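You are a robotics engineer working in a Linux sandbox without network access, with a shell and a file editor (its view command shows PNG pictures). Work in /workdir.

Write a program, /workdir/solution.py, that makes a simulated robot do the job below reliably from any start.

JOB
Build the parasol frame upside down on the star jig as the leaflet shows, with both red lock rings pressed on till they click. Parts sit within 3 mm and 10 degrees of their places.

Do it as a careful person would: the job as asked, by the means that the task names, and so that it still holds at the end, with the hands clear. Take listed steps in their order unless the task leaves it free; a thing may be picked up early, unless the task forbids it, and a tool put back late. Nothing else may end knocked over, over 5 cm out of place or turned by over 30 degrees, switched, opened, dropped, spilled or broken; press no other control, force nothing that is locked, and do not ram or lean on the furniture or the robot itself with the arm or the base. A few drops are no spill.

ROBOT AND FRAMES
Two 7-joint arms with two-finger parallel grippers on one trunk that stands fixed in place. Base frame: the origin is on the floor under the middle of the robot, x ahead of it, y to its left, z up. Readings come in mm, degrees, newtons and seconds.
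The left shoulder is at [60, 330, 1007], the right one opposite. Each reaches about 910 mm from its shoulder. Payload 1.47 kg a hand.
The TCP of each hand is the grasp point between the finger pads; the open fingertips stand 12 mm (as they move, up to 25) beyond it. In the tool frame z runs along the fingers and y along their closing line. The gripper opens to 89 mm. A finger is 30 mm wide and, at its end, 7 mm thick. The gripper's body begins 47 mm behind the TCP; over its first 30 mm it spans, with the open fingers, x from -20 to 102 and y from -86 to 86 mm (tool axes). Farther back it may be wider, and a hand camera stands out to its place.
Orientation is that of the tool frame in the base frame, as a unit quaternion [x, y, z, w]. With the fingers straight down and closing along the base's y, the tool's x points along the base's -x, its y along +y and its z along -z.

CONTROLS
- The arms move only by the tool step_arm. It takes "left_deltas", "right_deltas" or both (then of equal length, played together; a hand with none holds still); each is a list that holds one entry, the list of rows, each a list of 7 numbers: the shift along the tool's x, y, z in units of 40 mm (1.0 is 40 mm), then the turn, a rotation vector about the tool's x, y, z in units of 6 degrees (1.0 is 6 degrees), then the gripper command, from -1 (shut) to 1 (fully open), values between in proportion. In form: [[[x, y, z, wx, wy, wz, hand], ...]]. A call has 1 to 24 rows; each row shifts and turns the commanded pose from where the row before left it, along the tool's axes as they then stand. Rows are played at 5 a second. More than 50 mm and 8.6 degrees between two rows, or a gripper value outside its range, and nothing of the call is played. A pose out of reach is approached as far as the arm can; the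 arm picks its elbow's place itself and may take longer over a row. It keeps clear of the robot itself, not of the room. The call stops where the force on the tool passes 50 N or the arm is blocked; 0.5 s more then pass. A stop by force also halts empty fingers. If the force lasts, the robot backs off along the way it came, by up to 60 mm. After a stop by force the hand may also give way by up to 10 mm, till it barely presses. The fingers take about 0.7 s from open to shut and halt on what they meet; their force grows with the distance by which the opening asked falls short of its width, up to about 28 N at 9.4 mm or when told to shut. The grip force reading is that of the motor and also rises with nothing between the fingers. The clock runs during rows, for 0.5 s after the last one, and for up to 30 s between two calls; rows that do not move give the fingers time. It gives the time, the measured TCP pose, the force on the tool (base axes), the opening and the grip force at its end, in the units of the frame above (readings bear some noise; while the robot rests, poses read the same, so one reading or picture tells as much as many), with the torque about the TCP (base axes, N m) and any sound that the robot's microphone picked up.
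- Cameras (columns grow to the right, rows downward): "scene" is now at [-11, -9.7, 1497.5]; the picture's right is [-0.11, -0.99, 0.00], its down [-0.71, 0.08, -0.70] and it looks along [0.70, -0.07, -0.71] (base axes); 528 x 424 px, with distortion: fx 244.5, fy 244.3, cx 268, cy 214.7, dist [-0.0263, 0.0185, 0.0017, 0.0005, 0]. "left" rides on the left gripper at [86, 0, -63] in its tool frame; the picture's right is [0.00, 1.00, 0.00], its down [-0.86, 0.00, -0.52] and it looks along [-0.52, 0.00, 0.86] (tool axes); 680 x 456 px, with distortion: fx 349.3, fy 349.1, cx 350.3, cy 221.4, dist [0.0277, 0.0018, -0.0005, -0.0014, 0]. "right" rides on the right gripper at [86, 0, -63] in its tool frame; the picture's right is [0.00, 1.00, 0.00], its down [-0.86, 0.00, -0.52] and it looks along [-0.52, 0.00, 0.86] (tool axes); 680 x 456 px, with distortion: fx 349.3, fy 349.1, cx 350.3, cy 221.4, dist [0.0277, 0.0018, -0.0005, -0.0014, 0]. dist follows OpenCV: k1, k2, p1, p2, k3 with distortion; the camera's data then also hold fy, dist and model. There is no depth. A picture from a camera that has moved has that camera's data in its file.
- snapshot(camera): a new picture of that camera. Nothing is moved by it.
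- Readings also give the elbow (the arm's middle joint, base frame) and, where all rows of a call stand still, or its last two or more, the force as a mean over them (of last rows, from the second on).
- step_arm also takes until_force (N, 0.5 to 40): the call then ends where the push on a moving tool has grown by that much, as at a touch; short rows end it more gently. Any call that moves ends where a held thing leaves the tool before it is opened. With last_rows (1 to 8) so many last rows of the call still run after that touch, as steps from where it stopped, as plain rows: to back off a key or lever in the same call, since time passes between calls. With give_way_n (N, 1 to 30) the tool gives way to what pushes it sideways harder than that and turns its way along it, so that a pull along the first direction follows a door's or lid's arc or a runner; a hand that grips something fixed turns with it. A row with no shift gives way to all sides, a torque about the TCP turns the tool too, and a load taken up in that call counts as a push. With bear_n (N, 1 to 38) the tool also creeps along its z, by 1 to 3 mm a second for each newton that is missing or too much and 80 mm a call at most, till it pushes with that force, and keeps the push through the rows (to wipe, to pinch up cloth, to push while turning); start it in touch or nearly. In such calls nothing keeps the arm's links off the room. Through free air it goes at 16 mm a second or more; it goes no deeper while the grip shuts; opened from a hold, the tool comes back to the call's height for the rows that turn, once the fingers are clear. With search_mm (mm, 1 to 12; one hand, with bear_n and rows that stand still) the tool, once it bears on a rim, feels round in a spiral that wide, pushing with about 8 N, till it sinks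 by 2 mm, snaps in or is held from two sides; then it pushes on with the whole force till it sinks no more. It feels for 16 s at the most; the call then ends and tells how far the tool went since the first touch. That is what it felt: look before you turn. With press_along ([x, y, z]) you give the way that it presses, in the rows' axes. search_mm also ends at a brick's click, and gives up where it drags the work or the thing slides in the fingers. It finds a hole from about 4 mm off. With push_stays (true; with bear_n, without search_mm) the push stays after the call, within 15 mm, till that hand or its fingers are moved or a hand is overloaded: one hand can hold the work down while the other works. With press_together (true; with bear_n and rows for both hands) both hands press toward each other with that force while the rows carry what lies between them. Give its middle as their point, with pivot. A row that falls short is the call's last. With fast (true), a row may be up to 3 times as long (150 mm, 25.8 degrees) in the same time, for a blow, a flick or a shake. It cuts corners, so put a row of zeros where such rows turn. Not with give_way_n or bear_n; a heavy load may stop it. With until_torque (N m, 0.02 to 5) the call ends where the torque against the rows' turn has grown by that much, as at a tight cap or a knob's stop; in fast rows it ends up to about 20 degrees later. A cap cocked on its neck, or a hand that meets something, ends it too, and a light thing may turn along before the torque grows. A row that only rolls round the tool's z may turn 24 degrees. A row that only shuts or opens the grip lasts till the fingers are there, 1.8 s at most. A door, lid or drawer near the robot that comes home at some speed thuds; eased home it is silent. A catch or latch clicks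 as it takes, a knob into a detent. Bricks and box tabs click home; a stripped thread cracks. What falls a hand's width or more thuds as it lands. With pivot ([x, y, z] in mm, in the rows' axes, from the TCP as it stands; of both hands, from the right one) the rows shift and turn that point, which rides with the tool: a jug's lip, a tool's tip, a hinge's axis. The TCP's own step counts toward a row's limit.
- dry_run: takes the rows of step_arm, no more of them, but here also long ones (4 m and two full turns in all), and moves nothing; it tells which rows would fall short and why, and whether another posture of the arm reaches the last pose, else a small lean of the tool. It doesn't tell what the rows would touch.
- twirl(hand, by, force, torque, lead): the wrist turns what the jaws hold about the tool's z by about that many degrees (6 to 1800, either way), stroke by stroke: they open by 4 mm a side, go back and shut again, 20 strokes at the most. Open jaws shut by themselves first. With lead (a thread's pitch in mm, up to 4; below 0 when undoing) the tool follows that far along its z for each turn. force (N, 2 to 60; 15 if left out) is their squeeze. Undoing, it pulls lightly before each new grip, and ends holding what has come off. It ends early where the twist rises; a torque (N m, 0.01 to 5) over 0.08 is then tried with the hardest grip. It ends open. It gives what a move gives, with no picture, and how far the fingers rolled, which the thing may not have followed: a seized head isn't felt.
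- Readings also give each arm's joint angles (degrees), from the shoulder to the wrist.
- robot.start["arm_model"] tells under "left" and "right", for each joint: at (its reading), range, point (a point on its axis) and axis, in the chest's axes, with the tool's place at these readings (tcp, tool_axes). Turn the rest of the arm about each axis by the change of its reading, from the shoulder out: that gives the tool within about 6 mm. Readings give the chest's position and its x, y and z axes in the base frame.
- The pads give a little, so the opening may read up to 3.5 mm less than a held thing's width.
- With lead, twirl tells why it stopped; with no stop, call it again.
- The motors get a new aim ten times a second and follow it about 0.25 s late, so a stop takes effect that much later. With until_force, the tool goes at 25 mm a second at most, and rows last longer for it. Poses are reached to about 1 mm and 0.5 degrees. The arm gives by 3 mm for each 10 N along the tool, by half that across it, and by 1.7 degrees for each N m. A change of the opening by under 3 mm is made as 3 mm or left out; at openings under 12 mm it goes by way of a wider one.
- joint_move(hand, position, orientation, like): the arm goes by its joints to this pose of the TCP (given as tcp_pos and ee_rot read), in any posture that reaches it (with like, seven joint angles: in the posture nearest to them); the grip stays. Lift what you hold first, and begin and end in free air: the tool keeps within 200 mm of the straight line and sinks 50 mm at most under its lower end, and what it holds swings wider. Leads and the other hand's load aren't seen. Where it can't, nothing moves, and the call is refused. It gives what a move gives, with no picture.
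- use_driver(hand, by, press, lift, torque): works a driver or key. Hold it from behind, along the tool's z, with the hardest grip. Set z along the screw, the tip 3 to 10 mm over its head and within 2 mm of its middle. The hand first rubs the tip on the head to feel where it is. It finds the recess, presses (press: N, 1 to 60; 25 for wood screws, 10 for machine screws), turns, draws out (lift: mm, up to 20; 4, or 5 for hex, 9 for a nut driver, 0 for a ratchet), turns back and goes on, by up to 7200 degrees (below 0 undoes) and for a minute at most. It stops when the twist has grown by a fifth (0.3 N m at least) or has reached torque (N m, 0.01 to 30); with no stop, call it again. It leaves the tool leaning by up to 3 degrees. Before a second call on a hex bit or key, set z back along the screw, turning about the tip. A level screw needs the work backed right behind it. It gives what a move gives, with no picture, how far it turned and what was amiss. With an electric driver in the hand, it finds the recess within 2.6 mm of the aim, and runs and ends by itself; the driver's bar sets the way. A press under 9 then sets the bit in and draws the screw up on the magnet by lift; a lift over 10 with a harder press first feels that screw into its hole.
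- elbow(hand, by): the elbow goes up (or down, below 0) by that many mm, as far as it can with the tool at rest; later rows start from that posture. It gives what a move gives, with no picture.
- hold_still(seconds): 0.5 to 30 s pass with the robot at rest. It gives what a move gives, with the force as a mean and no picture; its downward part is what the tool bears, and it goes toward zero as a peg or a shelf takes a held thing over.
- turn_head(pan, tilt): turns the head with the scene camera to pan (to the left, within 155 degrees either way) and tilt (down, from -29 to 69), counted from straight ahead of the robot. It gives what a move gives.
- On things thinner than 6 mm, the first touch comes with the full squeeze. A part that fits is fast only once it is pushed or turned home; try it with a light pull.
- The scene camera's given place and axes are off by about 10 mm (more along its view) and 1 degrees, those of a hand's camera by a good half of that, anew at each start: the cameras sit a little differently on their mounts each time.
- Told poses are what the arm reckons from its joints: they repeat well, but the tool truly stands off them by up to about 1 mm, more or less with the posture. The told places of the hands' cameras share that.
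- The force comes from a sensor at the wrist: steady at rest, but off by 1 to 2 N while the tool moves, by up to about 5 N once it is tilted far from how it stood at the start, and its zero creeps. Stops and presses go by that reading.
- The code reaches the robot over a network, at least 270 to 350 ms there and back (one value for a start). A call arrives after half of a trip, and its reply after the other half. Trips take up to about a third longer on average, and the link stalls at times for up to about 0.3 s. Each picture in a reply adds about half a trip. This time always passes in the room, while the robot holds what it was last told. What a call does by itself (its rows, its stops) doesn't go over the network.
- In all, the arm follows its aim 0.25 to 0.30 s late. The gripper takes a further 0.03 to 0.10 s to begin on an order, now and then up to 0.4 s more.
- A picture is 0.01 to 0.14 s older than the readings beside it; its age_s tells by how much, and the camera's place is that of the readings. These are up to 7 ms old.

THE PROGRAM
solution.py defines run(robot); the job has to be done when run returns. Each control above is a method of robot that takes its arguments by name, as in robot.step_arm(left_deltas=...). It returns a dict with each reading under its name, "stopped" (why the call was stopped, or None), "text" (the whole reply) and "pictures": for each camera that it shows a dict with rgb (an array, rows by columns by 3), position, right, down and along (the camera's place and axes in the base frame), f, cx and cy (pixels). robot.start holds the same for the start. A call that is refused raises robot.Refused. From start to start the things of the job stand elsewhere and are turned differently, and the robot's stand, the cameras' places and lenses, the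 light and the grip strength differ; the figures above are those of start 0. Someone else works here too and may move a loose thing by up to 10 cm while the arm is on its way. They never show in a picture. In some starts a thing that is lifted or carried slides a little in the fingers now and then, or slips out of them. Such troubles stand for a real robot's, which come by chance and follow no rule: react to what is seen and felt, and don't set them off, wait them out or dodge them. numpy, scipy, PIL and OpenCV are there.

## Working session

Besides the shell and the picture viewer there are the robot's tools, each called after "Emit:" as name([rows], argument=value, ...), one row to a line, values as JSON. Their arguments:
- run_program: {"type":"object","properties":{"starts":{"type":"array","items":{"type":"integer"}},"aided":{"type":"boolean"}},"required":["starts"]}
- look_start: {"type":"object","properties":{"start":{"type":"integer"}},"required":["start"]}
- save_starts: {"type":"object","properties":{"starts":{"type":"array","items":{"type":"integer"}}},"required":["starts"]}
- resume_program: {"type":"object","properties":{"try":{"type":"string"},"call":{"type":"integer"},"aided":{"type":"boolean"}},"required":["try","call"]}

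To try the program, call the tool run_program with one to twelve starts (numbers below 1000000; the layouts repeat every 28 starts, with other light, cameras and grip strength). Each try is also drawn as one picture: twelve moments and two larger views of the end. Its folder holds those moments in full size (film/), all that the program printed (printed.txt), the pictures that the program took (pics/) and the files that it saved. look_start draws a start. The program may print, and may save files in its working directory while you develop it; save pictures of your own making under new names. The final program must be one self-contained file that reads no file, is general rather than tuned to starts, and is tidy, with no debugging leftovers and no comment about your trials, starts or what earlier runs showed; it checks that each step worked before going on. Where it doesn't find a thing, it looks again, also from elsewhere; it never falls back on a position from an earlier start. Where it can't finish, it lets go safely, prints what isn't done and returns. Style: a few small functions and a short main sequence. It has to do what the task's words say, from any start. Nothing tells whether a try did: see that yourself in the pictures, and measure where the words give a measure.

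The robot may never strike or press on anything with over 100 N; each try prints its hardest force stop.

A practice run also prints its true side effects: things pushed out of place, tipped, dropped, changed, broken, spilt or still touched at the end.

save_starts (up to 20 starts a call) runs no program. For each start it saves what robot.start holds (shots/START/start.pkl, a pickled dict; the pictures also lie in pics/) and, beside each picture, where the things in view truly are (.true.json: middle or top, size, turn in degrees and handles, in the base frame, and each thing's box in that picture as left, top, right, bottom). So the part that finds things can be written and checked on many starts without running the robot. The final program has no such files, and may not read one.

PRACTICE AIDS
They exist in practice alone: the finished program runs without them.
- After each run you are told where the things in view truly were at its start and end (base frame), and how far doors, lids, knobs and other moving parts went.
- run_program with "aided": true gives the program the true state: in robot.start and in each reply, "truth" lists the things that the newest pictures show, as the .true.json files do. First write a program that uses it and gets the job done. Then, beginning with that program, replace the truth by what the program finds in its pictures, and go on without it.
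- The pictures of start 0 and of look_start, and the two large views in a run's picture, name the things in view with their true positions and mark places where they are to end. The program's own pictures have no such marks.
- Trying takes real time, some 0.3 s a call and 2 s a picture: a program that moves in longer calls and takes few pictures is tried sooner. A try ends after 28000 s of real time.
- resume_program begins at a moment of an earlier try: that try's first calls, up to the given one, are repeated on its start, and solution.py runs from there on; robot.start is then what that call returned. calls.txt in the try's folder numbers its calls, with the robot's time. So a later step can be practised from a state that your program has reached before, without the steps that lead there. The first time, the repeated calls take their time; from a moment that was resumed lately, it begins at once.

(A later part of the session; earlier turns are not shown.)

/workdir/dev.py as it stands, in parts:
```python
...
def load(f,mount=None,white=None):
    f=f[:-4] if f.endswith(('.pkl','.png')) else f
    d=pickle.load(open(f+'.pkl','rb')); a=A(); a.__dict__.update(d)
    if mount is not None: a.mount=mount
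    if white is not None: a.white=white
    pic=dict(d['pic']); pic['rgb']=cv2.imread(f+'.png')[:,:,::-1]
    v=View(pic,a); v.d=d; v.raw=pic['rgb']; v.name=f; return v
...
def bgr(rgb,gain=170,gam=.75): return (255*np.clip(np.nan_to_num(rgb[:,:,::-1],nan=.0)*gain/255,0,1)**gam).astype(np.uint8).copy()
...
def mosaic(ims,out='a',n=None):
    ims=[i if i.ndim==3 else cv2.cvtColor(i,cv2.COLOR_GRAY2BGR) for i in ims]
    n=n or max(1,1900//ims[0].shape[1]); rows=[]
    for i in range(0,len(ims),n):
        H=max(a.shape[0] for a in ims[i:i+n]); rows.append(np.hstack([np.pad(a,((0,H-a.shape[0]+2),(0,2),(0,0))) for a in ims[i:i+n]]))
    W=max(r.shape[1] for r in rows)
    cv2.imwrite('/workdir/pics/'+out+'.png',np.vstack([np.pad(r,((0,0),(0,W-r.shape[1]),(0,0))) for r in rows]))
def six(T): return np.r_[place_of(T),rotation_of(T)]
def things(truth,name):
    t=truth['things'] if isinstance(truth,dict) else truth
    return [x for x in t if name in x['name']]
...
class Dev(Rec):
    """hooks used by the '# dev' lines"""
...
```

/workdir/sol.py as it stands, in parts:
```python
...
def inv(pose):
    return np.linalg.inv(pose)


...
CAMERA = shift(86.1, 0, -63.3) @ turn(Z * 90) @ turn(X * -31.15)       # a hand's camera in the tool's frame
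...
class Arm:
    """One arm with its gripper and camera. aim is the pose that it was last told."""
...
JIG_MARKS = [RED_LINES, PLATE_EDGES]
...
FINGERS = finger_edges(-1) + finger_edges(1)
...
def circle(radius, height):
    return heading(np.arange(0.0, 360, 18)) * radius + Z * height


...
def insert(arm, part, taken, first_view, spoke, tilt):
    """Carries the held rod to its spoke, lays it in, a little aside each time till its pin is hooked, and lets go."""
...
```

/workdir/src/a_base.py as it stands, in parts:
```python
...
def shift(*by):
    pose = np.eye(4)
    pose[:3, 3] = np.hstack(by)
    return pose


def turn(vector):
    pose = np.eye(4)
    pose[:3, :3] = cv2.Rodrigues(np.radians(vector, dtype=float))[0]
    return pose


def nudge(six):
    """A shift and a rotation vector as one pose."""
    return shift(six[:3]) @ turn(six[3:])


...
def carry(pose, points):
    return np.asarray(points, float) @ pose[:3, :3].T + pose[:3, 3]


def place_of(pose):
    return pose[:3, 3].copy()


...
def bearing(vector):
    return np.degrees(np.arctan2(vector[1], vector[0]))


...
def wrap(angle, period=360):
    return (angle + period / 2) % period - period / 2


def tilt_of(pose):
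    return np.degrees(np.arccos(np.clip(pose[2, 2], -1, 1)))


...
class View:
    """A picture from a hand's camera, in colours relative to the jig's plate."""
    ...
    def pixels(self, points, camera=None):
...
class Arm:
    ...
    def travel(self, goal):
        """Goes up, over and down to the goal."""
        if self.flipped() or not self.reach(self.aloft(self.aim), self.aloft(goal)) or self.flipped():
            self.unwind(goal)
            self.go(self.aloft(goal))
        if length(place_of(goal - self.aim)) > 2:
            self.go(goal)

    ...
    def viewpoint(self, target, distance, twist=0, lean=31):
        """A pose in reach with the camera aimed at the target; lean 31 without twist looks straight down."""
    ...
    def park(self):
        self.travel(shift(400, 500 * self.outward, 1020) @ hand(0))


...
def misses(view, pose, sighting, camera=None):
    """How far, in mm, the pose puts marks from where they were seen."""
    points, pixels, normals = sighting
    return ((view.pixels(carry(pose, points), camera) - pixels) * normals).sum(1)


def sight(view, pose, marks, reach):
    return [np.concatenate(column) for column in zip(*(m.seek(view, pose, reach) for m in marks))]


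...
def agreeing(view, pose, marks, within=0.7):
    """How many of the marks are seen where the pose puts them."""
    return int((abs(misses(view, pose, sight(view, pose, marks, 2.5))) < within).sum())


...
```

```bash
cd /workdir && cat src/b_round.py src/d_rods.py; cat dev.py rep.py mkfinal.py build.sh wrapper.py t_cal3.py
```

```text
# ---------------------------------------------------------------- seeing hubs and rings

SIDE, TOP, BORE, HOLE = (255 * np.eye(4)).tolist()      # the kinds of face, a channel each
FLOOR = [100, 155, 0, 0]
TONES = np.float32([[1, -0.3], [1, 0.5], [0.9, -0.4], [0.4, 0], [0, 0]])    # their usual cover and shading, and the rim's
TONE_HOLD = np.diag(np.float32([12, 7, 4, 1, 3]))


def circle(radius, height):
    return heading(np.arange(0.0, 360, 18)) * radius + Z * height


def prism(base, height, look=TOP):
    """An upright convex body: its corners, the corners of its top, and how that top looks."""
    return np.r_[base, base + Z * height], base + Z * height, look


def crown():
    """The six teeth of a hub, each a floor and a wall, with a slot along x."""
    rim = 16.5 * heading(np.linspace(-23, 23, 4))
    floor, wall = np.r_[rim, [(8, 2.4, 0), (8, -2.4, 0)]], np.r_[rim, [(13.7, 4.7, 0), (13.7, -4.7, 0)]]
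    return [prism(carry(turn(Z * yaw), base), *rest)
            for base, *rest in ((floor, 4, FLOOR), (wall, 9)) for yaw in range(30, 360, 60)]


def blackness(rgb):
    """How much like a hub each pixel is: darker than the ground, or without colour on coloured ground."""
    edge = np.r_[rgb[0], rgb[-1], rgb[:, 0], rgb[:, -1]]
    edge = edge[np.isfinite(edge[:, 0])]
    ground = np.median(edge, 0) if len(edge) else np.array([0.45, 0.65, 0.5])
    dark = 2 - 2.8 * rgb[..., 2] / ground[2]
    plain = np.minimum(1.5 - 2 * np.maximum(greenness(rgb) / 0.2, warmth(rgb) / 0.42), 1.7 - 1.5 * brightness(rgb))
    return np.clip(dark if greenness(ground) < 0.08 and warmth(ground) < 0.2 else np.maximum(dark, plain), 0, 1 - scarlet(rgb))


def scarlet(rgb):
    return np.clip((redness(rgb) - 0.38) / 0.4, 0, 1)


class Round:
    """A hub or a ring: prisms about a bore. Its frame lies in the middle of its underside."""

    def __init__(self, name, shade, prisms, bore, height, girth, hold):
        self.name, self.shade, self.height, self.girth, self.hold = name, shade, height, girth, hold
        polygons = [polygon for body, top, _ in prisms for polygon in (body, top)] + [circle(bore / 2, z) for z in (0, height)]
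        self.points, self.breaks = np.concatenate(polygons), np.cumsum([len(p) for p in polygons])[:-1]
        self.middles = np.array([body.mean(0) for body, _, _ in prisms])
        self.looks = [look for _, _, look in prisms]
        self.middle = shift(Z * height / 2)

    def draw(self, view, pose, corner, size):
        """The share of each pixel, in a square of the picture, that sides, tops and the bore's wall cover."""
        spots = (view.pixels(carry(pose, self.points)) - corner) * 3 + 1
        *hulls, foot, mouth = (cv2.convexHull(p) for p in np.split(spots.astype(np.float32), self.breaks))
        canvas = np.zeros((3 * size, 3 * size, 4), np.uint8)

        def fill(polygon, look):
            cv2.fillConvexPoly(canvas, np.rint(polygon * 8).astype(np.int32), look, shift=3)

        eye = unit(carry(inv(pose), place_of(view.camera)) * [1, 1, 0])
        for i in np.argsort(self.middles @ (eye + Z / 100) + [100 * (look is TOP) for look in self.looks]):
            fill(hulls[2 * i], SIDE)
            fill(hulls[2 * i + 1], self.looks[i])
        fill(mouth, BORE)
        area, hole = cv2.intersectConvexConvex(foot, mouth)
        if area > 1:
            fill(hole, HOLE)
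        return cv2.resize(canvas, (size, size), interpolation=cv2.INTER_AREA).astype(np.float32) / 255

    def patch(self, view, pose):
        """The square of the picture about the part: corner, size, the part's cover and shading, and where they count."""
        middle = place_of(pose @ self.middle)
        size = int(view.focus[0] / length(middle - place_of(view.camera)) * (self.height / 2 + 48))
        corner = np.rint(view.pixels(middle) - size / 2)
        rgb = view.colours(corner + np.stack(np.meshgrid(range(size), range(size)), -1))
        cover = np.nan_to_num(self.shade(rgb)).astype(np.float32)
        light, inner = np.log(np.nan_to_num(brightness(rgb)) + 0.05), cv2.erode(cover, np.ones((3, 3))) + 1e-6
        light -= np.average(light, weights=inner)
        light *= 0.4 / (np.sqrt(np.average(light ** 2, weights=inner)) + 0.05)
        return corner, size, np.dstack([cover, inner * light]), np.isfinite(rgb[..., :1])

    def mismatch(self, view, pose, patch, sigma):
        """The picture less the drawing, whose faces and rim take the tones that suit best."""
        corner, size, shown, valid = patch
        faces = self.draw(view, pose, corner, size)
        cover = blur(faces.sum(2), 1.5)
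        faces = blur(np.dstack([faces, 4 * cover * (1 - cover)]) * valid, sigma).reshape(-1, 5)
        shown = blur(shown, sigma).reshape(-1, 2)
        tones = np.linalg.solve(faces.T @ faces + TONE_HOLD ** 2, faces.T @ shown + TONE_HOLD ** 2 @ TONES)
        return np.r_[faces @ tones - shown, TONE_HOLD @ (tones - TONES)].ravel()

    def fit(self, views, pose, doubt, blurs, yaw=0):
        """The pose in which the part looks most like the views, and how much of it does not match.

        doubt is how far the pose may be off along and about the part's axes, turned by yaw.
        """
        axes = self.middle @ turn(Z * yaw)
        patches, doubt = [self.patch(view, pose) for view in views], np.array(doubt, float)

        def moved(six):
            return pose @ axes @ nudge(six) @ inv(axes)

        def errors(six, sigma):
            return np.concatenate([self.mismatch(view, moved(six), patch, sigma) for view, patch in zip(views, patches)])

        six, free = np.zeros(6), doubt > 0
        for sigma in np.repeat(blurs, 3):
            steps = np.diag([0.3, 0.3, 0.6, 2, 2, 2])[free] * sigma
            slopes = np.array([(errors(six + s, sigma) - errors(six - s, sigma)) / (2 * s.sum()) for s in steps])
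            prior = np.diag(2 / doubt[free] ** 2)
            six[free] -= 1.3 * np.linalg.solve(slopes @ slopes.T + prior, slopes @ errors(six, sigma) + prior @ six[free])
        return moved(six), (errors(six, 1) ** 2).sum() / (sum((patch[2] ** 2).sum() for patch in patches) + 1)


NOTCH = Round("notch", blackness, crown() + [prism(circle(8.5, 4), 16)], bore=12.5, height=20, girth=17, hold=10.5)
RUNNER = Round("runner", blackness, crown() + [prism(circle(8.5, 4), 16), prism(circle(7.4, 20), 16)],
               bore=8.5, height=36, girth=17, hold=10.5)
RING = Round("ring", scarlet, [(np.r_[circle(15.5, 0), circle(16.5, 1), circle(16.5, 7)], circle(15.8, 8), TOP)],
             bore=17.5, height=8, girth=33, hold=1.5)


def spot_rounds(view, part, level):
    """Places in the view where a blot of the part's colour and size lies on the table, the boards or the jig."""
    rgb, places = view.plan(np.r_[view.camera[:2, 3], level + part.height / 3], 400, 2)
    distance = length(np.stack(np.meshgrid(*[np.arange(-44, 45, 2)] * 2), -1))

    def mean(image, inner, outer):
        mask = (distance >= inner) & (distance < outer)
        return cv2.filter2D(image, -1, (mask / mask.sum()).astype(np.float32), borderType=cv2.BORDER_CONSTANT)

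    shade = part.shade(rgb)
    bench = (greenness(rgb) > 0.12) | (warmth(rgb) > 0.3) | (brightness(rgb) > 0.65)
    strange = np.nan_to_num(np.maximum(shade, ~bench), nan=0.5)
    score = mean(np.nan_to_num(shade), 8, 16) - 1.5 * mean(strange, 26, 40)
    peaks = np.argwhere((score > 0.35) & (score == cv2.dilate(score, np.ones((21, 21)))))
    return [(score[tuple(peak)], places[tuple(peak)]) for peak in peaks]


def pose_round(views, part, place):
    """The pose of a part that lies near the place, level or not, and how much of it does not match."""
    place = place_of(part.fit(views, shift(place) @ inv(part.middle), [8, 8, 8, 0, 0, 0], [5, 3])[0] @ part.middle)
    tilts = [0 * Z] + list(25 * heading(np.arange(0.0, 360, 60)))
    yaws = [0] if part is RING else [0, 20, 40]
    poses = [shift(place) @ turn(tilt) @ turn(Z * yaw) @ inv(part.middle) for tilt in tilts for yaw in yaws]
    for blurs, keep in (([2], 4), ([1.5, 0.8], 1)):
        fits = sorted((part.fit(views, pose, [8, 8, 8, 30, 30, 20], blurs) for pose in poses), key=lambda fit: fit[1])
        poses = [pose for pose, _ in fits[:keep]]
    return fits[0]
# ---------------------------------------------------------------- seeing ribs and stretchers

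def steeliness(rgb):
    """High on a rib's dark grey, against wood, green and light grey alike."""
    return np.log(np.sqrt(rgb[..., 2] + 0.1) / (rgb[..., :2].max(-1) + 0.1))


def paleness(rgb):
    """High on white and silver, and nothing on wood, lit or not."""
    return rgb[..., 2] - 0.6 * rgb[..., 0]


def whiteness(rgb):
    return rgb.min(-1)


def along_rib(x):
    """Points on the middle line of a rib."""
    return np.stack([x, 0 * x, x ** 2 / 455], -1)


class Rod:
    """A rib or a stretcher. Its frame lies in its T-pin, with x along it and y along the pin, as it rests in its rack.

    shaft and ends are its marks in the rack; laid and far_mark are those on the jig. Its cues are (points, shade, width,
    contrast): where streaks of that width show or, with a contrast below 0, do not. rack holds the tops of its rack.
    """

    def __init__(self, name, hub, hub_height, slope, shaft, ends, laid, far_mark, cues, middle, end, rest, girth, rack):
        self.name, self.hub, self.hub_height, self.slope, self.rest, self.girth = name, hub, hub_height, slope, rest, girth
        self.shaft, self.ends, self.marks, self.laid, self.far_mark, self.cues = shaft, ends, [shaft] + ends, laid, far_mark, cues
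        self.middle, self.end = np.array(middle), np.array(end)
        self.rack = [(x, y, z) for x, z in rack for y in (-7, 7)]


def rib_shaft(x, shade):
    return Marks(along_rib(x), unit(along_rib(x + 1) - along_rib(x)), Y, shade, 0.1, width=3)


SHAFT = np.r_[26:68:4.0, 90:143:4.0]
POCKET, CAP = np.array([76.7, 0, 23.5]), np.array([149.4, 0, 49.4])
PIN = Marks([(0, -2.5, 0), (0, 2.5, 0)], Y, X, paleness, 0.05, width=1.6, run=0.5)
POCKET_END = Marks(POCKET + 6 * X, Y, X, brightness, 0.1, width=1.2, run=1)
CAP_EDGE = Marks([(146, -0.4, 47.5), (146, 0.4, 47.5)], Y, -X, brightness, 0.15, run=0.5)
RIB = Rod("rib", NOTCH, COLLAR, slope=0, shaft=rib_shaft(SHAFT, steeliness), ends=[PIN, POCKET_END, CAP_EDGE],
          laid=[PIN, POCKET_END, rib_shaft(SHAFT - 8 * (SHAFT < 68), dimness)], far_mark=POCKET_END,
          cues=[(along_rib(SHAFT[::2]), steeliness, 3, 0.2), (POCKET + 4 * X * [[-1], [1]], whiteness, 9, 0.33), (CAP[None], whiteness, 7, 0.65)],
          middle=(77.2, 0, 17), end=(140, 0, 43), rest=13.9, girth=3, rack=[(-7, 8), (17, 6), (132, 49), (141, 49)])
STRETCHER = Rod("stretcher", RUNNER, SHOULDER, slope=22,
                shaft=Marks(X * np.arange(6, 78, 3)[:, None], X, Y, paleness, 0.05, width=2.4),
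                ends=[PIN, Marks(84.2 * X, Y, X, paleness, 0.08, run=0.5)],
                laid=[PIN, Marks(X * np.c_[[3, 5, 7, 9]], X, Y, paleness, 0.08, width=2.4, run=1)],
                far_mark=Marks([(83, -0.5, 2.9), (83, 0.5, 2.9)], Y, X, brightness, 0.08, width=2, run=0.3),
                cues=[(X * np.arange(0, 83, 6.8)[:, None], paleness, 2.4, 0.12), (X * np.c_[[-14, -7, 91, 98]], paleness, 2.4, -0.12)],
                middle=(42, 0, 0), end=(83, 0, 0), rest=15.2, girth=2.4, rack=[(15, 3), (70, 3)])


def spot_rods(view, part, stance):
    """Rough poses of what looks like the part, when it lies as the stance has it but for its place and its yaw."""
    below = np.r_[view.camera[:2, 3], carry(stance, part.middle)[2]]
    rgb, cues = view.plan(below, 300, 1)[0], []
    for points, shade, width, contrast in part.cues:
        image = blur(np.nan_to_num(shade(rgb), nan=np.nanmedian(shade(rgb))), width / 6)
        streaks = cv2.dilate(cv2.morphologyEx(image, cv2.MORPH_TOPHAT, np.ones((int(width) * 2 + 1,) * 2)), np.ones((3, 3)))
        image = blur(np.clip(2 * streaks / contrast - np.sign(contrast) + (contrast < 0), 0, 1).astype(np.float32), 1)
        cues.append((image, (points - part.middle) @ stance[:3, :3].T))

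    def seen(image, offset):
        """The image where a point at this offset from the part's middle shows, for each place of that middle."""
        zoom = 1 / (1 - offset[2] / (view.camera[2, 3] - below[2]))
        return cv2.warpAffine(image, np.c_[2 * zoom * np.eye(2), 300 + zoom * (offset[:2] - 280)], best.shape, flags=cv2.WARP_INVERSE_MAP)

    best, yaws = np.zeros((2, 281, 281), np.float32)
    for yaw in range(0, 360, 2):
        score = np.prod([sum(seen(image, offset) for offset in carry(turn(Z * yaw), offsets)) / len(offsets) for image, offsets in cues], 0)
        yaws[score > best], best = yaw, np.maximum(best, score)
    poses = []
    for row, column in sorted(np.argwhere((best > 0.4) & (best == cv2.dilate(best, np.ones((5, 5))))), key=lambda at: -best[tuple(at)]):
        pose = shift(below + [2 * column - 280, 2 * row - 280, 0]) @ turn(Z * yaws[row, column])
        if all(length(place_of(pose - other)) > 12 for other in poses):
            poses.append(pose)
    lie = shift(-place_of(stance)) @ stance @ shift(-part.middle)
    return [[pose @ turn(Z * way) @ lie for way in ([0] if part is RIB else [0, 180])] for pose in poses[:12]]


def match(view, part, pose):
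    """The share of the part's shaft, and of its ends, that the view shows at this pose."""
    return (agreeing(view, pose, [part.shaft]) / len(part.shaft.points),
            agreeing(view, pose, part.ends, 1.2) / sum(len(marks.points) for marks in part.ends))


def shown(view, part, pose):
    shaft, ends = match(view, part, pose)
    return shaft > 0.6 and ends > 0.35


def find_rods(view, part, level):
    """The poses of the parts of this kind that rest in the view."""
    found = []
    for ways in spot_rods(view, part, shift(Z * level)):
        poses = [fit_marks([view], part.marks, pose, [4, 4, 0, 0, 0, 6], (5, 3, 2)) for pose in ways]
        pose = max(poses, key=lambda pose: sum(match(view, part, pose)))
        if shown(view, part, pose):
            found.append(pose)
    return found
"""dev helpers: recording robot, view loading, drawing"""
import sys,pickle,os,time,glob,json
sys.path.insert(0,'/workdir')
import numpy as np, cv2
import sol
from sol import *
np.set_printoptions(precision=2,suppress=True,linewidth=170)
LOG=[]
def log(*a):
    with open('log.txt','a') as f: print(*a,file=f)
class Rec:
    """wraps robot; logs calls"""
    Refused=None; extra=None; tag=''
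    def __init__(s,robot): s._r=robot; s.start=robot.start; s.Refused=robot.Refused; s.n=0; s.truth=None; s.last=robot.start; s.npic=0
    def __getattr__(s,name):
        f=getattr(s._r,name)
        def g(**kw):
            r=f(**kw); s.n+=1
            if r.get('truth'): s.truth=r['truth']
            if name not in('snapshot','dry_run'):
                s.last=r
                h='left' if ('left_deltas' in kw or kw.get('hand')=='left') else 'right'
                rows=kw.get(h+'_deltas',[[]])[0]
                snd=[l for l in r['text'].split('\n') if 'sound' in l.lower() or 'snap' in l.lower() or 'click' in l.lower() or 'thud' in l.lower()]
                log(f"#{s.n} {name} {h} n={len(rows)}",{k:v for k,v in kw.items() if 'deltas' not in k} or '',f"t={r['clock']}",r[h+'_tcp_pos'],'F',r[h+'_ft_force'],'w',r[h+'_width'],'gf',r[h+'_finger_force'],'j',[round(j) for j in r[h+'_joint angles']],(r['stopped'] or '')[:60],snd or '')
            return r
        return g
_look=Arm.look
def look(self):
    r=self.robot.snapshot(camera=self.side); pic=r['pictures'][self.side]
    v=View(pic,self); n=self.robot.npic; self.robot.npic+=1; v.n=n
    tag=getattr(self.robot,'tag','')
    cv2.imwrite(f'v{n:03d}.png',pic['rgb'][:,:,::-1])
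    pickle.dump(dict(pic={k:x for k,x in pic.items() if k!='rgb'},side=self.side,mount=self.mount,white=self.white,pose=self.pose,opening=self.opening,truth=r.get('truth'),tag=tag,call=self.robot.n,jig=getattr(self,'jig',None),extra=getattr(self.robot,'extra',None)),open(f'v{n:03d}.pkl','wb'))
    log(f"#{self.robot.n} look v{n:03d} {self.side} {tag}")
    return v
Arm.look=look
class A: pass
def load(f,mount=None,white=None):
    f=f[:-4] if f.endswith(('.pkl','.png')) else f
    d=pickle.load(open(f+'.pkl','rb')); a=A(); a.__dict__.update(d)
    if mount is not None: a.mount=mount
    if white is not None: a.white=white
    pic=dict(d['pic']); pic['rgb']=cv2.imread(f+'.png')[:,:,::-1]
    v=View(pic,a); v.d=d; v.raw=pic['rgb']; v.name=f; return v
def views(run,tag=None):
    out=[]
    for f in sorted(glob.glob(run+'/v[0-9]*.pkl')):
        d=pickle.load(open(f,'rb'))
        if tag is None or d['tag'].startswith(tag): out.append(load(f))
    return out
def bgr(rgb,gain=170,gam=.75): return (255*np.clip(np.nan_to_num(rgb[:,:,::-1],nan=.0)*gain/255,0,1)**gam).astype(np.uint8).copy()
def crop(v,P,half=50,sc=3,pts=(),text=''):
    c=np.rint(v.pixels(np.array(P,float))).astype(int); M=np.float32([[sc,0,sc*(half-c[0])],[0,sc,sc*(half-c[1])]])
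    im=cv2.warpAffine(bgr(v.rgb),M,(int(2*half*sc),int(2*half*sc)),flags=cv2.INTER_CUBIC)
    for p,col in pts:
        for q in np.reshape(p,(-1,2)): cv2.circle(im,tuple(np.rint((q@M[:,:2].T+M[:,2])*8).astype(int)),6,col,-1,cv2.LINE_AA,3)
    cv2.putText(im,text,(3,13),0,.42,(0,255,255),1); return im
def mosaic(ims,out='a',n=None):
    ims=[i if i.ndim==3 else cv2.cvtColor(i,cv2.COLOR_GRAY2BGR) for i in ims]
    n=n or max(1,1900//ims[0].shape[1]); rows=[]
    for i in range(0,len(ims),n):
        H=max(a.shape[0] for a in ims[i:i+n]); rows.append(np.hstack([np.pad(a,((0,H-a.shape[0]+2),(0,2),(0,0))) for a in ims[i:i+n]]))
    W=max(r.shape[1] for r in rows)
    cv2.imwrite('/workdir/pics/'+out+'.png',np.vstack([np.pad(r,((0,0),(0,W-r.shape[1]),(0,0))) for r in rows]))
def six(T): return np.r_[place_of(T),rotation_of(T)]
def things(truth,name):
    t=truth['things'] if isinstance(truth,dict) else truth
    return [x for x in t if name in x['name']]
def overlay(v,part,T,text='',W=150,shade=False):
    corner,size,shown,valid=part.patch(v,T); sc=W/size
    g=(np.stack(np.meshgrid(range(W),range(W)),-1)+.5)/sc-.5+corner
    im=bgr(cv2.remap(v.rgb,g.astype(np.float32),None,cv2.INTER_CUBIC),gam=.55)
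    if shade: im=cv2.cvtColor(cv2.resize((shown[...,0]*130+shown[...,1]*130+~valid[...,0]*60).clip(0,255).astype(np.uint8),(W,W),interpolation=cv2.INTER_CUBIC),cv2.COLOR_GRAY2BGR)
    f=cv2.resize(part.draw(v,T,corner,size),(W*2,W*2),interpolation=cv2.INTER_LINEAR)
    if shade<2:
      for o,col in ((f[...,1]>.5,(255,255,0)),(f.sum(2)>.5,(0,255,255))):
        for c in cv2.findContours(o.astype(np.uint8),cv2.RETR_LIST,cv2.CHAIN_APPROX_NONE)[0]: cv2.polylines(im,[c*4],True,col,1,cv2.LINE_AA,3)
    cv2.putText(im,text,(2,11),0,.38,(255,255,255),1); return im
PARTS={'notch':NOTCH,'runner':RUNNER,'ring':RING}
sol.log=log; sol.six=six
def tr(R,name,near=None):
    t=things(R.truth,name) if R.truth else []
    if near is not None and t: t=[min(t,key=lambda t:length(np.array(t['centre'])-near))]
    return [(t['centre'],t['yaw'],t.get('tilt'),t['foot_top_z']) for t in t]
def save(R,name,*arms):
    pickle.dump((R.n,[{k:v for k,v in a.__dict__.items() if k!='robot'} for a in arms]),open(name+'.ck','wb')); log('CHECK',name,R.n)
def restore(R,f,*arms):
    n,ds=pickle.load(open('/workdir/runs/'+f+'.ck','rb')); R.n=n
    for a,d in zip(arms,ds): a.__dict__.update(d)
import traceback
class Dev(Rec):
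    """hooks used by the '# dev' lines"""
    first=0; last_step=99; ck=None; skip=()
    def offsets(s,part,spoke): return [(0,0)]
    def prepare(s,todo,L,Rt):
        if s.ck: restore(s,s.ck,L,Rt)
        return [t for i,t in enumerate(todo) if s.first<=i<=s.last_step and i not in s.skip]
    def done(s,step,L,Rt):
        name,f,a,*r=step
        if f is install:
            part,k=r
            if isinstance(part,Rod):
                S=a.jig@rod_seat(part,k); t=tr(s,part.name,carry(S,part.middle))
                if t: t=t[0]; log('RES',name,carry(inv(a.jig@turn(Z*60*k)),t[0]).round(1),t[3],round(wrap(t[1]-bearing(S[:,0]))),t[2],'hubs',s.hubs())
            else: log('RES',name,tr(s,part.name,carry(a.jig,Z*k)),'hubs',s.hubs())
        if name in('notch','rib 6','locking the notch','runner','stretcher 6'): save(s,name.replace(' ',''),L,Rt)
    def hubs(s):
        if not s.truth or not things(s.truth,'jig'): return
        j=things(s.truth,'jig')[0]
        return [round(wrap(t['yaw']-j['yaw'],60)) for n in('notch','runner') for t in things(s.truth,n) if length(np.array(t['centre'][:2])-j['centre'][:2])<5]
def go(R):
    try: sol.run(R)
    except Exception as e: print('CRASH',repr(e)[:100]); log('CRASH',traceback.format_exc())
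import sys,glob,re
for run in sorted(glob.glob('runs/'+sys.argv[1]+'*'),key=lambda r:int(r.split('start')[1])):
    L=open(run+'/log.txt').read().split('\n'); out=[]; tries=0
    for l in L:
        if l.startswith(('in hand','thread')): tries+=1
        if l.startswith('RES'):
            m=re.search(r'hubs (.*)',l); name=l[4:].split('[')[0].strip().replace('stretcher ','s').replace('rib ','r').replace('ring on the ','R')
            out.append(name+('' if tries==1 else f'x{tries}')); tries=0; hubs=m.group(1)
        if l.startswith(('TROUBLE','CRASH')): out.append('<'+l[8:70]+'>')
        if l.startswith('REFUSED'): out.append('~')
        if l.startswith('snap'): out.append('snap '+l.split()[1]+' '+l.split()[-1])
        if 'thud' in l: out.append('THUD')
    pulls=' '.join(f"{float(l.split()[1]):.0f}"+{'3.2':'','4.4':"'",'5.6':'"'}[l.split()[2]] for l in L if l.startswith('  pull'))
    sag=[round(float(l.split()[3])) for l in L if l.startswith('in hand')]
    print(run[5:],' '.join(out),'hubs',hubs,'pull',pulls,'sag',[s for s in sag if s],'jm',sum('joint_move' in l for l in L))
import re,sys
out=[]
for l in open('sol.py').read().split('\n'):
    if l.rstrip().endswith('# dev') or l.lstrip().startswith('log('): continue
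    out.append(l)
open('final.py','w').write('\n'.join(out))
#!/bin/bash
cd /workdir; python3 - <<'P'
import glob
open('sol.py','w').write('\n\n'.join(open(f).read() for f in sorted(glob.glob('src/[a-z]_*.py'))))
P
import sys; sys.path.insert(0,'/workdir')
from dev import *
def run(robot):
    go(Dev(robot))
from dev import *
out=[]; sol.log=lambda *x: out.append(x)
for run in sorted(sum((glob.glob('runs/'+r+'*') for r in sys.argv[1:]),[])):
    fs=sorted(glob.glob(run+'/v[0-9]*.pkl')); D=[pickle.load(open(f,'rb')) for f in fs]
    for i,d in enumerate(D[:-1]):
        if d['tag']=='cal' and D[i+1]['tag']!='cal' and D[i-4]['tag']=='over':
            vs=[load(f,np.eye(4),D[i+1]['white']) for f in fs[i-3:i+1]]
            for v in vs: v.free[:]=1
            jig=spot_jig(load(fs[i-4]),745); out.clear(); t=time.time()
            try: m,j=fit_mount(vs,jig)
            except Trouble as e: print(e); continue
            tj=things(d['truth'],'jig')[0]['centre'] if d['truth'] else [0,0,0]
            print(run[5:],d['side'][0],out[0][1],'new',six(m).round(1),'d',(six(m)-six(D[i+1]['mount']))[:3].round(1),out[1][2:4],(place_of(j)-[*tj[:2],745.8]).round(1),f"{time.time()-t:.1f}s")
```

```bash
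cd /workdir && cat t_cal5.py; ls runs | tail -12; cat > t_cal6.py <<'E'
from dev import *
sol.log=lambda *x: None
for run,side in ((sys.argv[1],sys.argv[2]),):
    run='runs/'+run
    fs=sorted(glob.glob(run+'/v[0-9]*.pkl')); D=[pickle.load(open(f,'rb')) for f in fs]
    idx=[i for i,d in enumerate(D) if d['side']==side and d['tag'] in('cal','over')]
    after=D[idx[-1]+1]; print('mount used',six(after['mount']))
    tj=things(after['truth'],'jig')[0]; print(tj['centre'],tj['yaw'])
    J=after['jig']; J=shift(tj['centre'][:2],745.8)@turn(Z*(bearing(J[:,0])+wrap(tj['yaw']-bearing(J[:,0]),60)))
    print('jig used',six(after['jig']),'true',six(J))
    n=0
    for i,d in enumerate(D):
        if d['side']!=side or n>14: continue
        v=load(fs[i],after['mount'],after['white'])
        if agreeing(v,J,JIG_MARKS,2)<60: continue
        n+=1
        x=six(after['mount']).copy()
        for reach in (5,3,2):
            v.camera=v.told@nudge(x); s=sight(v,J,JIG_MARKS,reach)
            r=least_squares(lambda x:misses(v,J,s,v.told@nudge(x)),x,loss='cauchy',f_scale=.3); x=r.x
        print(i,d['tag'][:10].ljust(10),x.round(2),len(s[0]),'rms',np.median(abs(r.fun)).round(2),'age',d['pic'].get('age_s'),'tilt',round(180-tilt_of(v.tool)))
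E
python3 t_cal6.py 040_start53 left; python3 t_cal6.py 040_start45 left
```

```text
from dev import *
sol.log=lambda *x: 0
for run,side in (('040_start53','left'),('040_start30','right'),('040_start44','right'),('040_start45','left')):
    fs=sorted(glob.glob('runs/'+run+'/v[0-9]*.pkl')); D=[pickle.load(open(f,'rb')) for f in fs]
    for i,d in enumerate(D[:-1]):
        if d['tag']=='cal' and D[i+1]['tag']!='cal' and d['side']==side:
            views=vs=[load(f,np.eye(4),D[i+1]['white']) for f in fs[i-3:i+1]]
            for v in vs: v.free[:]=1
            tj=things(d['truth'],'jig')[0]; jig=shift(tj['centre'][:2],745.8)@turn(Z*tj['yaw'])
            print(run,{k:np.round(d['pic'][k],3) for k in('f','fy','cx','cy','dist')})
            for w in (0,1,5):
                def errors(x):
                    return np.concatenate([k*misses(view, pose, sighting, view.told @ nudge(x[:6])) for view, *sightings in seen
                               for pose, sighting,k in zip((jig @ nudge(x[6:]), view.tool), sightings,(1,w))] + [0.3 * x / doubt])
                x, doubt = np.r_[spot_fingers(views), np.zeros(9)], np.array([5, 5, 8, 1, 1, 1, 20, 20, 10, 0.1, 0.1, 5])
                for reach in (24,12,5,2,2):
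                    for view in views: view.camera = view.told @ nudge(x[:6])
                    seen = [(view, sight(view, jig @ nudge(x[6:]), JIG_MARKS, reach), sight(view, view.tool, FINGERS, min(reach, 3))) for view in views]
                    x = least_squares(errors, x, loss="soft_l1", f_scale=0.4, max_nfev=30).x
                for view in views: view.camera = view.told @ nudge(x[:6])
                J=jig@nudge(x[6:])
                print('  ',w,x,[agreeing(v,v.tool,FINGERS) for v in vs],[agreeing(v,J,JIG_MARKS) for v in vs])
034_start9
035_start18
036_start18
037_start18
038_start18
039_start18
040_start30
040_start35
040_start44
040_start45
040_start51
040_start53
mount used [-1.06 11.36  2.2  -0.67 -0.4   0.39]
[615.0, -15.0, 797.0] -90.0
jig used [613.89 -14.51 746.41   0.     0.    29.72] true [615.  -15.  745.8   0.    0.   30. ]
0 over       [-2.04 12.89  2.4  -0.26 -0.19  0.19] 198 rms 0.06 age 0.032 tilt 31
1 cal        [-3.22 10.75  2.64 -0.7  -0.2   0.14] 184 rms 0.05 age 0.055 tilt 12
2 cal        [-2.49 11.75  2.89 -0.36 -0.02  0.22] 154 rms 0.03 age 0.031 tilt 55
3 cal        [-2.79 10.66  2.37 -0.54 -0.13  0.11] 177 rms 0.05 age 0.052 tilt 8
4 cal        [-2.55 11.31  2.71 -0.51  0.06  0.22] 187 rms 0.04 age 0.052 tilt 12
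11 inhand not [-2.28 11.3   2.71 -0.45 -0.05  0.25] 98 rms 0.03 age 0.035 tilt 45
12 check      [-2.6  11.83  2.2  -0.37 -0.1   0.18] 195 rms 0.03 age 0.025 tilt 31
13 after notc [-2.86 12.46  2.98 -0.37 -0.02  0.26] 159 rms 0.04 age 0.048 tilt 50
19 inhand not [-2.66 11.54  2.64 -0.44 -0.02  0.22] 99 rms 0.03 age 0.027 tilt 45
20 check      [-2.75 12.79  2.23 -0.36 -0.12  0.2 ] 195 rms 0.04 age 0.024 tilt 31
21 after notc [-2.89 13.16  2.79 -0.39 -0.01  0.26] 159 rms 0.04 age 0.04 tilt 50
22 find notch [-2.63 12.59  2.28 -0.41 -0.24  0.14] 95 rms 0.1 age 0.047 tilt 31
27 inhand not [-2.9  12.03  2.36 -0.44 -0.09  0.2 ] 96 rms 0.03 age 0.037 tilt 46
28 check      [-2.76 13.13  2.29 -0.39 -0.11  0.21] 195 rms 0.04 age 0.051 tilt 31
29 after notc [-2.95 13.43  2.33 -0.36 -0.02  0.25] 159 rms 0.05 age 0.036 tilt 50
mount used [ -1.36   6.54 -14.05  -0.39   0.13  -0.18]
[665.0, -15.0, 797.0] -90.0
jig used [664.62 -14.92 745.95   0.     0.    30.09] true [665.  -15.  745.8   0.    0.   30. ]
0 over       [  0.05   8.93 -13.94  -0.01  -0.04  -0.12] 198 rms 0.08 age 0.034 tilt 31
1 cal        [ -0.92   7.46 -13.56  -0.21  -0.02  -0.14] 188 rms 0.06 age 0.021 tilt 12
2 cal        [ -1.34   8.29 -13.65   0.     0.04  -0.11] 164 rms 0.05 age 0.03 tilt 55
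3 cal        [ -0.59   7.27 -14.34  -0.18   0.    -0.11] 186 rms 0.05 age 0.033 tilt 12
4 cal        [ -0.63   7.16 -14.08  -0.24   0.06  -0.14] 187 rms 0.04 age 0.017 tilt 12
5 find rib   [ -0.25   9.35 -14.01   0.07  -0.09  -0.26] 90 rms 0.1 age 0.023 tilt 31
6 find notch [ -1.08   8.91 -14.58   0.02  -0.03  -0.2 ] 122 rms 0.09 age 0.03 tilt 31
11 inhand not [ -0.83   7.54 -14.01  -0.1   -0.    -0.11] 106 rms 0.03 age 0.046 tilt 45
12 after notc [ -1.2    8.14 -13.89  -0.05   0.04  -0.13] 160 rms 0.04 age 0.046 tilt 50
13 find rib   [  0.2    9.84 -13.97   0.09  -0.14  -0.3 ] 90 rms 0.09 age 0.037 tilt 31
16 high rib 0 [ -0.29   6.64 -13.77  -0.29   0.02  -0.1 ] 69 rms 0.06 age 0.021 tilt 22
18 after rib  [ -1.51   7.81 -13.95  -0.07   0.08  -0.12] 147 rms 0.03 age 0.036 tilt 31
19 after rib  [ -1.69   7.93 -13.73  -0.08   0.13  -0.09] 159 rms 0.05 age 0.023 tilt 31
20 find rib   [ -0.21   9.84 -13.77   0.09  -0.1   -0.3 ] 90 rms 0.08 age 0.039 tilt 31
23 high rib 1 [ -0.21   7.17 -13.82  -0.27  -0.02  -0.05] 78 rms 0.06 age 0.019 tilt 12
```

```bash
cd /workdir && cat > t_cal7.py <<'E'
from dev import *
ims=[]
for run,i,m in (('040_start53',1,[-2.6,11.3,2.6,-.5,-.05,.2]),('040_start53',12,[-2.6,11.3,2.6,-.5,-.05,.2]),('040_start45',1,[-.9,7.5,-13.9,-.15,0,-.13])):
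    v=load(f'runs/{run}/v{i:03d}',nudge(np.array(m,float)))
    print(v.d['opening'],six(inv(v.d['pose'])@v.tool))
    im=cv2.resize(bgr(v.raw/170,gam=.5),None,fx=2,fy=2,interpolation=cv2.INTER_CUBIC)
    for mk in FINGERS:
        for q in v.pixels(carry(v.tool,mk.points)): cv2.circle(im,tuple(np.rint((q*2+.5)*8).astype(int)),12,(0,255,255),-1,cv2.LINE_AA,3)
    ims.append(im[440:])
mosaic(ims,n=1)
E
python3 t_cal7.py
```

```text
88.9 [ 4.55  0.36  2.96 -0.05  0.08 -0.08]
88.9 [ 3.43  0.36  2.46 -0.06 -0.08 -0.09]
88.8 [ 1.    0.19  0.44  0.08  0.04 -0.04]
```

View /workdir/pics/a.png

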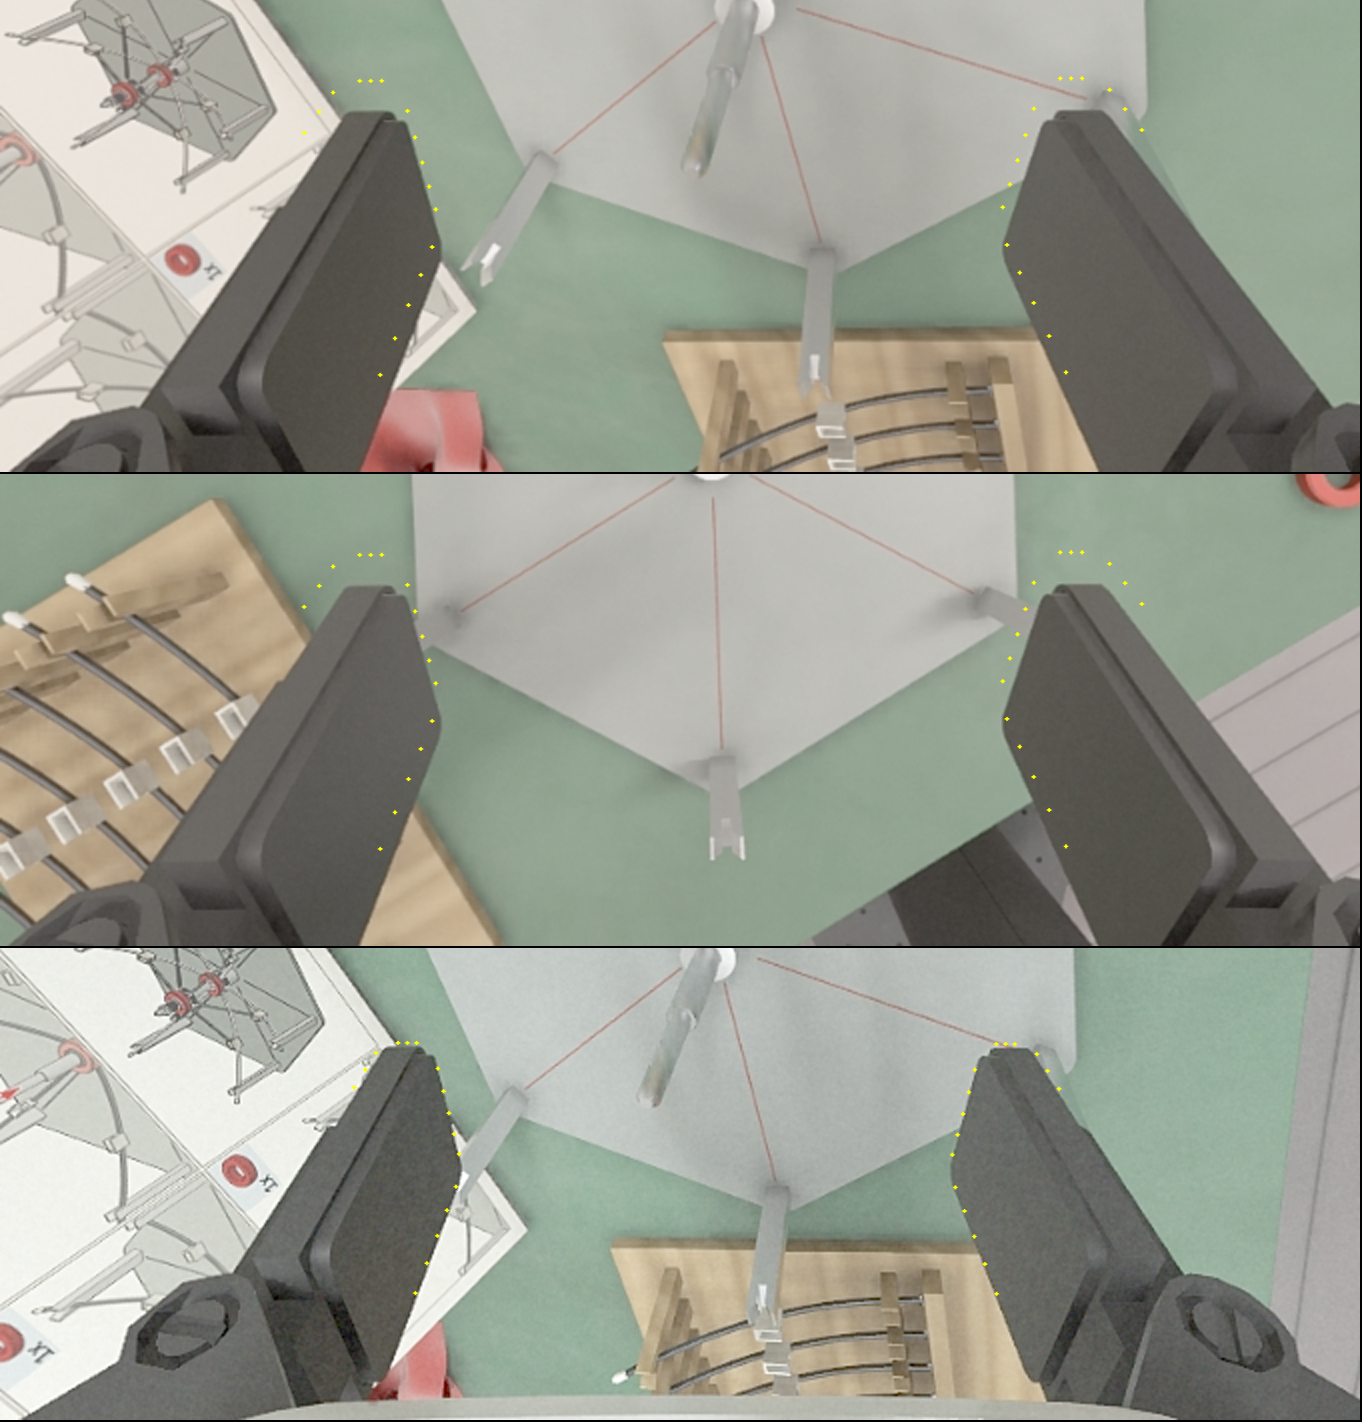

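```bash
cd /workdir && cat > t_cal8.py <<'E'
from dev import *
for f in sorted(glob.glob('shots/*/start.pkl'),key=lambda f:int(f.split('/')[1])):
    s=pickle.load(open(f,'rb')); o=[]
    for side in('left','right'):
        p=shift(s[side+'_tcp_pos']); p[:3,:3]=Rotation.from_quat(s[side+'_ee_rot']).as_matrix()
        pic=s['pictures'][side]; t=shift(pic['position']); t[:3,:3]=Rotation.from_matrix(np.column_stack([pic["right"], pic["down"], pic["along"]])).as_matrix()
        o.append(six(inv(CAMERA)@inv(p)@t)); o.append(round(pic['f'],1))
    print(f.split('/')[1],*o)
for run in sorted(glob.glob('runs/040*')+glob.glob('runs/034*')):
    D=[load(f) for f in sorted(glob.glob(run+'/v[0-9]*.pkl'))[::3]]
    for side in('left','right'):
        a=np.array([six(inv(v.d['pose'])@v.tool) for v in D if v.d['side']==side])
        if len(a): print(run[5:],side,np.median(a,0),a.std(0))
E
python3 t_cal8.py | cut -c1-150
```

```text
0 [ 0.2  -0.48 -0.17 -0.09  0.02 -0.04] 349.3 [-0.2  -0.2  -0.2  -0.06  0.06 -0.04] 349.3
1 [ 0.25  0.18  0.43 -0.18  0.05 -0.04] 349.3 [ 0.27  0.09  0.05 -0.14  0.07  0.04] 349.3
2 [ 0.2   0.24  0.38  0.1  -0.    0.04] 349.3 [ 0.4  -0.43 -0.26  0.08  0.03  0.01] 349.3
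3 [ 0.1  -0.58 -0.    0.03  0.01 -0.02] 349.3 [-0.43 -0.33 -0.17  0.06 -0.03  0.03] 349.3
4 [-0.03 -0.67 -0.05 -0.05  0.02  0.08] 349.3 [-0.25 -0.3  -0.03 -0.01 -0.07  0.04] 349.3
5 [-0.02  0.04  0.46 -0.05  0.05  0.03] 349.3 [ 0.07  0.03  0.14 -0.03  0.03  0.  ] 349.3
6 [ 0.25  0.33  0.47 -0.    0.04 -0.06] 349.3 [ 0.1   0.09 -0.21 -0.05  0.05 -0.07] 349.3
7 [ 0.03 -0.58 -0.   -0.04 -0.02  0.  ] 349.3 [-0.3  -0.45 -0.04 -0.02  0.03  0.04] 349.3
8 [-0.27 -0.39 -0.12  0.02 -0.01 -0.03] 349.3 [-0.3  -0.31 -0.07 -0.04 -0.03 -0.01] 349.3
9 [ 0.2  -0.09  0.53 -0.05  0.17 -0.01] 349.3 [ 0.6  -0.1   0.17  0.03  0.15  0.04] 349.3
10 [-0.43 -0.16  0.26 -0.07 -0.12 -0.02] 349.3 [-0.17  0.36 -0.02 -0.02 -0.16 -0.04] 349.3
11 [-0.47 -0.19  0.12 -0.02  0.03 -0.06] 349.3 [ 0.1  -0.02  0.22 -0.    0.03 -0.02] 349.3
12 [ 0.13 -0.75 -0.11 -0.01  0.04 -0.04] 349.3 [ 0.   -0.03 -0.14  0.03 -0.01 -0.03] 349.3
13 [ 0.    0.51  0.31  0.03 -0.07 -0.1 ] 349.3 [ 0.1   0.17  0.1  -0.   -0.07 -0.04] 349.3
14 [-0.3  -0.09 -0.09  0.05 -0.01 -0.03] 349.3 [-0.27  0.09  0.05  0.03  0.06 -0.1 ] 349.3
15 [ 0.67 -0.26 -0.15  0.04  0.01  0.02] 349.3 [ 0.4  -0.01 -0.32  0.05  0.02  0.05] 349.3
16 [ 0.1  -0.48 -0.17  0.02  0.03 -0.01] 349.3 [-0.2   0.2  -0.08  0.05  0.01 -0.08] 349.3
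17 [ 0.2   0.18  0.14 -0.03  0.07 -0.05] 349.3 [ 0.47 -0.02  0.22 -0.08 -0.04  0.02] 349.3
18 [-0.53  0.01  0.36  0.07 -0.04 -0.  ] 349.3 [-0.3  -0.1   0.17  0.06 -0.01 -0.05] 349.3
19 [-0.33 -0.42  0.06 -0.04  0.    0.09] 349.3 [-0.5  -0.11 -0.15 -0.04  0.   -0.01] 349.3
20 [ 0.03 -0.68 -0.09 -0.07 -0.04 -0.04] 349.3 [-0.07 -0.42 -0.22  0.01  0.    0.03] 349.3
21 [ 0.1   0.61  0.44  0.02 -0.07 -0.02] 349.3 [ 0.4   0.12  0.19 -0.    0.01  0.01] 349.3
22 [ 0.73 -0.16  0.26  0.1   0.08 -0.02] 349.3 [ 0.3  -0.06 -0.24  0.13  0.12  0.02] 349.3
23 [-0.15 -0.65 -0.28  0.02 -0.01  0.06] 349.3 [-0.3  -0.03 -0.14  0.02 -0.07  0.08] 349.3
24 [ 0.2  -0.16  0.26  0.02  0.04 -0.05] 349.3 [ 0.3   0.05 -0.09  0.05  0.06 -0.02] 349.3
25 [-0.23 -0.23 -0.06  0.05  0.02  0.09] 349.3 [-0.2  -0.41  0.1   0.08  0.03  0.02] 349.3
26 [-0.3  -0.31 -0.07 -0.   -0.07 -0.  ] 349.3 [-0.4  -0.21 -0.24 -0.04 -0.06 -0.02] 349.3
27 [-0.35 -0.02  0.22  0.   -0.07 -0.08] 349.3 [-0.06  0.39  0.12  0.04 -0.06 -0.1 ] 349.3
034_start18 left [ 0.57  0.39  0.39  0.01 -0.05 -0.  ] [0.36 0.34 0.24 0.06 0.07 0.06]
034_start18 right [ 0.41  0.12 -0.05  0.   -0.03  0.02] [0.18 0.23 0.26 0.04 0.06 0.04]
034_start23 left [-0.26  0.21 -0.07 -0.04 -0.02  0.08] [0.34 0.33 0.21 0.04 0.05 0.04]
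034_start23 right [ 0.06  0.09 -0.19 -0.01 -0.01  0.05] [0.24 0.14 0.19 0.04 0.04 0.04]
034_start27 left [ 0.21  0.59  0.13  0.01  0.02 -0.11] [0.29 0.42 0.21 0.06 0.07 0.04]
034_start27 right [ 0.28  0.28  0.08 -0.   -0.03 -0.08] [0.24 0.33 0.2  0.07 0.06 0.05]
034_start9 left [ 0.21 -0.45  0.1   0.15 -0.03 -0.  ] [0.3  0.36 0.31 0.06 0.07 0.05]
034_start9 right [ 0.12 -0.3   0.04  0.13  0.04  0.  ] [0.26 0.24 0.27 0.08 0.07 0.07]
040_start30 left [0.42 0.36 0.33 0.01 0.04 0.02] [0.27 0.35 0.29 0.04 0.04 0.06]
040_start30 right [ 1.74  0.07  0.9  -0.    0.04  0.03] [0.22 0.29 0.25 0.05 0.05 0.04]
040_start35 left [0.42 0.12 0.31 0.04 0.01 0.02] [0.25 0.18 0.22 0.05 0.04 0.04]
040_start35 right [ 0.38 -0.16  0.07  0.03  0.02  0.01] [0.23 0.21 0.2  0.06 0.05 0.05]
040_start44 left [-0.08 -0.08 -0.08 -0.05  0.03 -0.01] [0.25 0.27 0.19 0.05 0.07 0.04]
040_start44 right [ 0.06  0.04 -0.23  0.    0.02 -0.01] [0.27 0.24 0.24 0.07 0.04 0.05]
040_start45 left [0.81 0.27 0.58 0.02 0.04 0.02] [0.23 0.28 0.22 0.05 0.04 0.05]
040_start45 right [ 0.23  0.12 -0.03 -0.01  0.04  0.01] [0.26 0.2  0.19 0.06 0.04 0.06]
040_start51 left [-0.1  -0.05  0.02  0.01  0.03  0.05] [0.23 0.23 0.13 0.06 0.05 0.05]
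040_start51 right [ 0.1  -0.04  0.    0.03  0.04  0.06] [0.2  0.22 0.19 0.04 0.05 0.04]
040_start53 left [ 3.98  0.33  2.36 -0.05 -0.   -0.02] [0.28 0.36 0.28 0.07 0.06 0.06]
```

```bash
cd /workdir && cat > solution.py <<'E'
import sys; sys.path.insert(0,'/workdir')
from dev import *
def run(robot):
    R=Dev(robot); L=Arm(R,'left'); Rt=Arm(R,'right'); Rt.park()
    for how in ((290, -75, 12), (240, -10, 55), (300, 0, 8), (290, 75, 12)):
        L.travel(L.viewpoint(np.array([560,0,745.]),*how))
        for k in range(2):
            r=robot.snapshot(camera='left'); v=View(r['pictures']['left'],L)
            if how[1]==-75 and k==0: print(list(r.keys()))
            a=six(inv(L.pose)@v.tool); b=None
            if 'left_tcp_pos' in r:
                p=shift(r['left_tcp_pos']); p[:3,:3]=Rotation.from_quat(r['left_ee_rot']).as_matrix(); b=six(inv(p)@v.tool)
            print(a,b,place_of(v.tool-L.pose))
    L.park()
E
```

```text
(no output)
```

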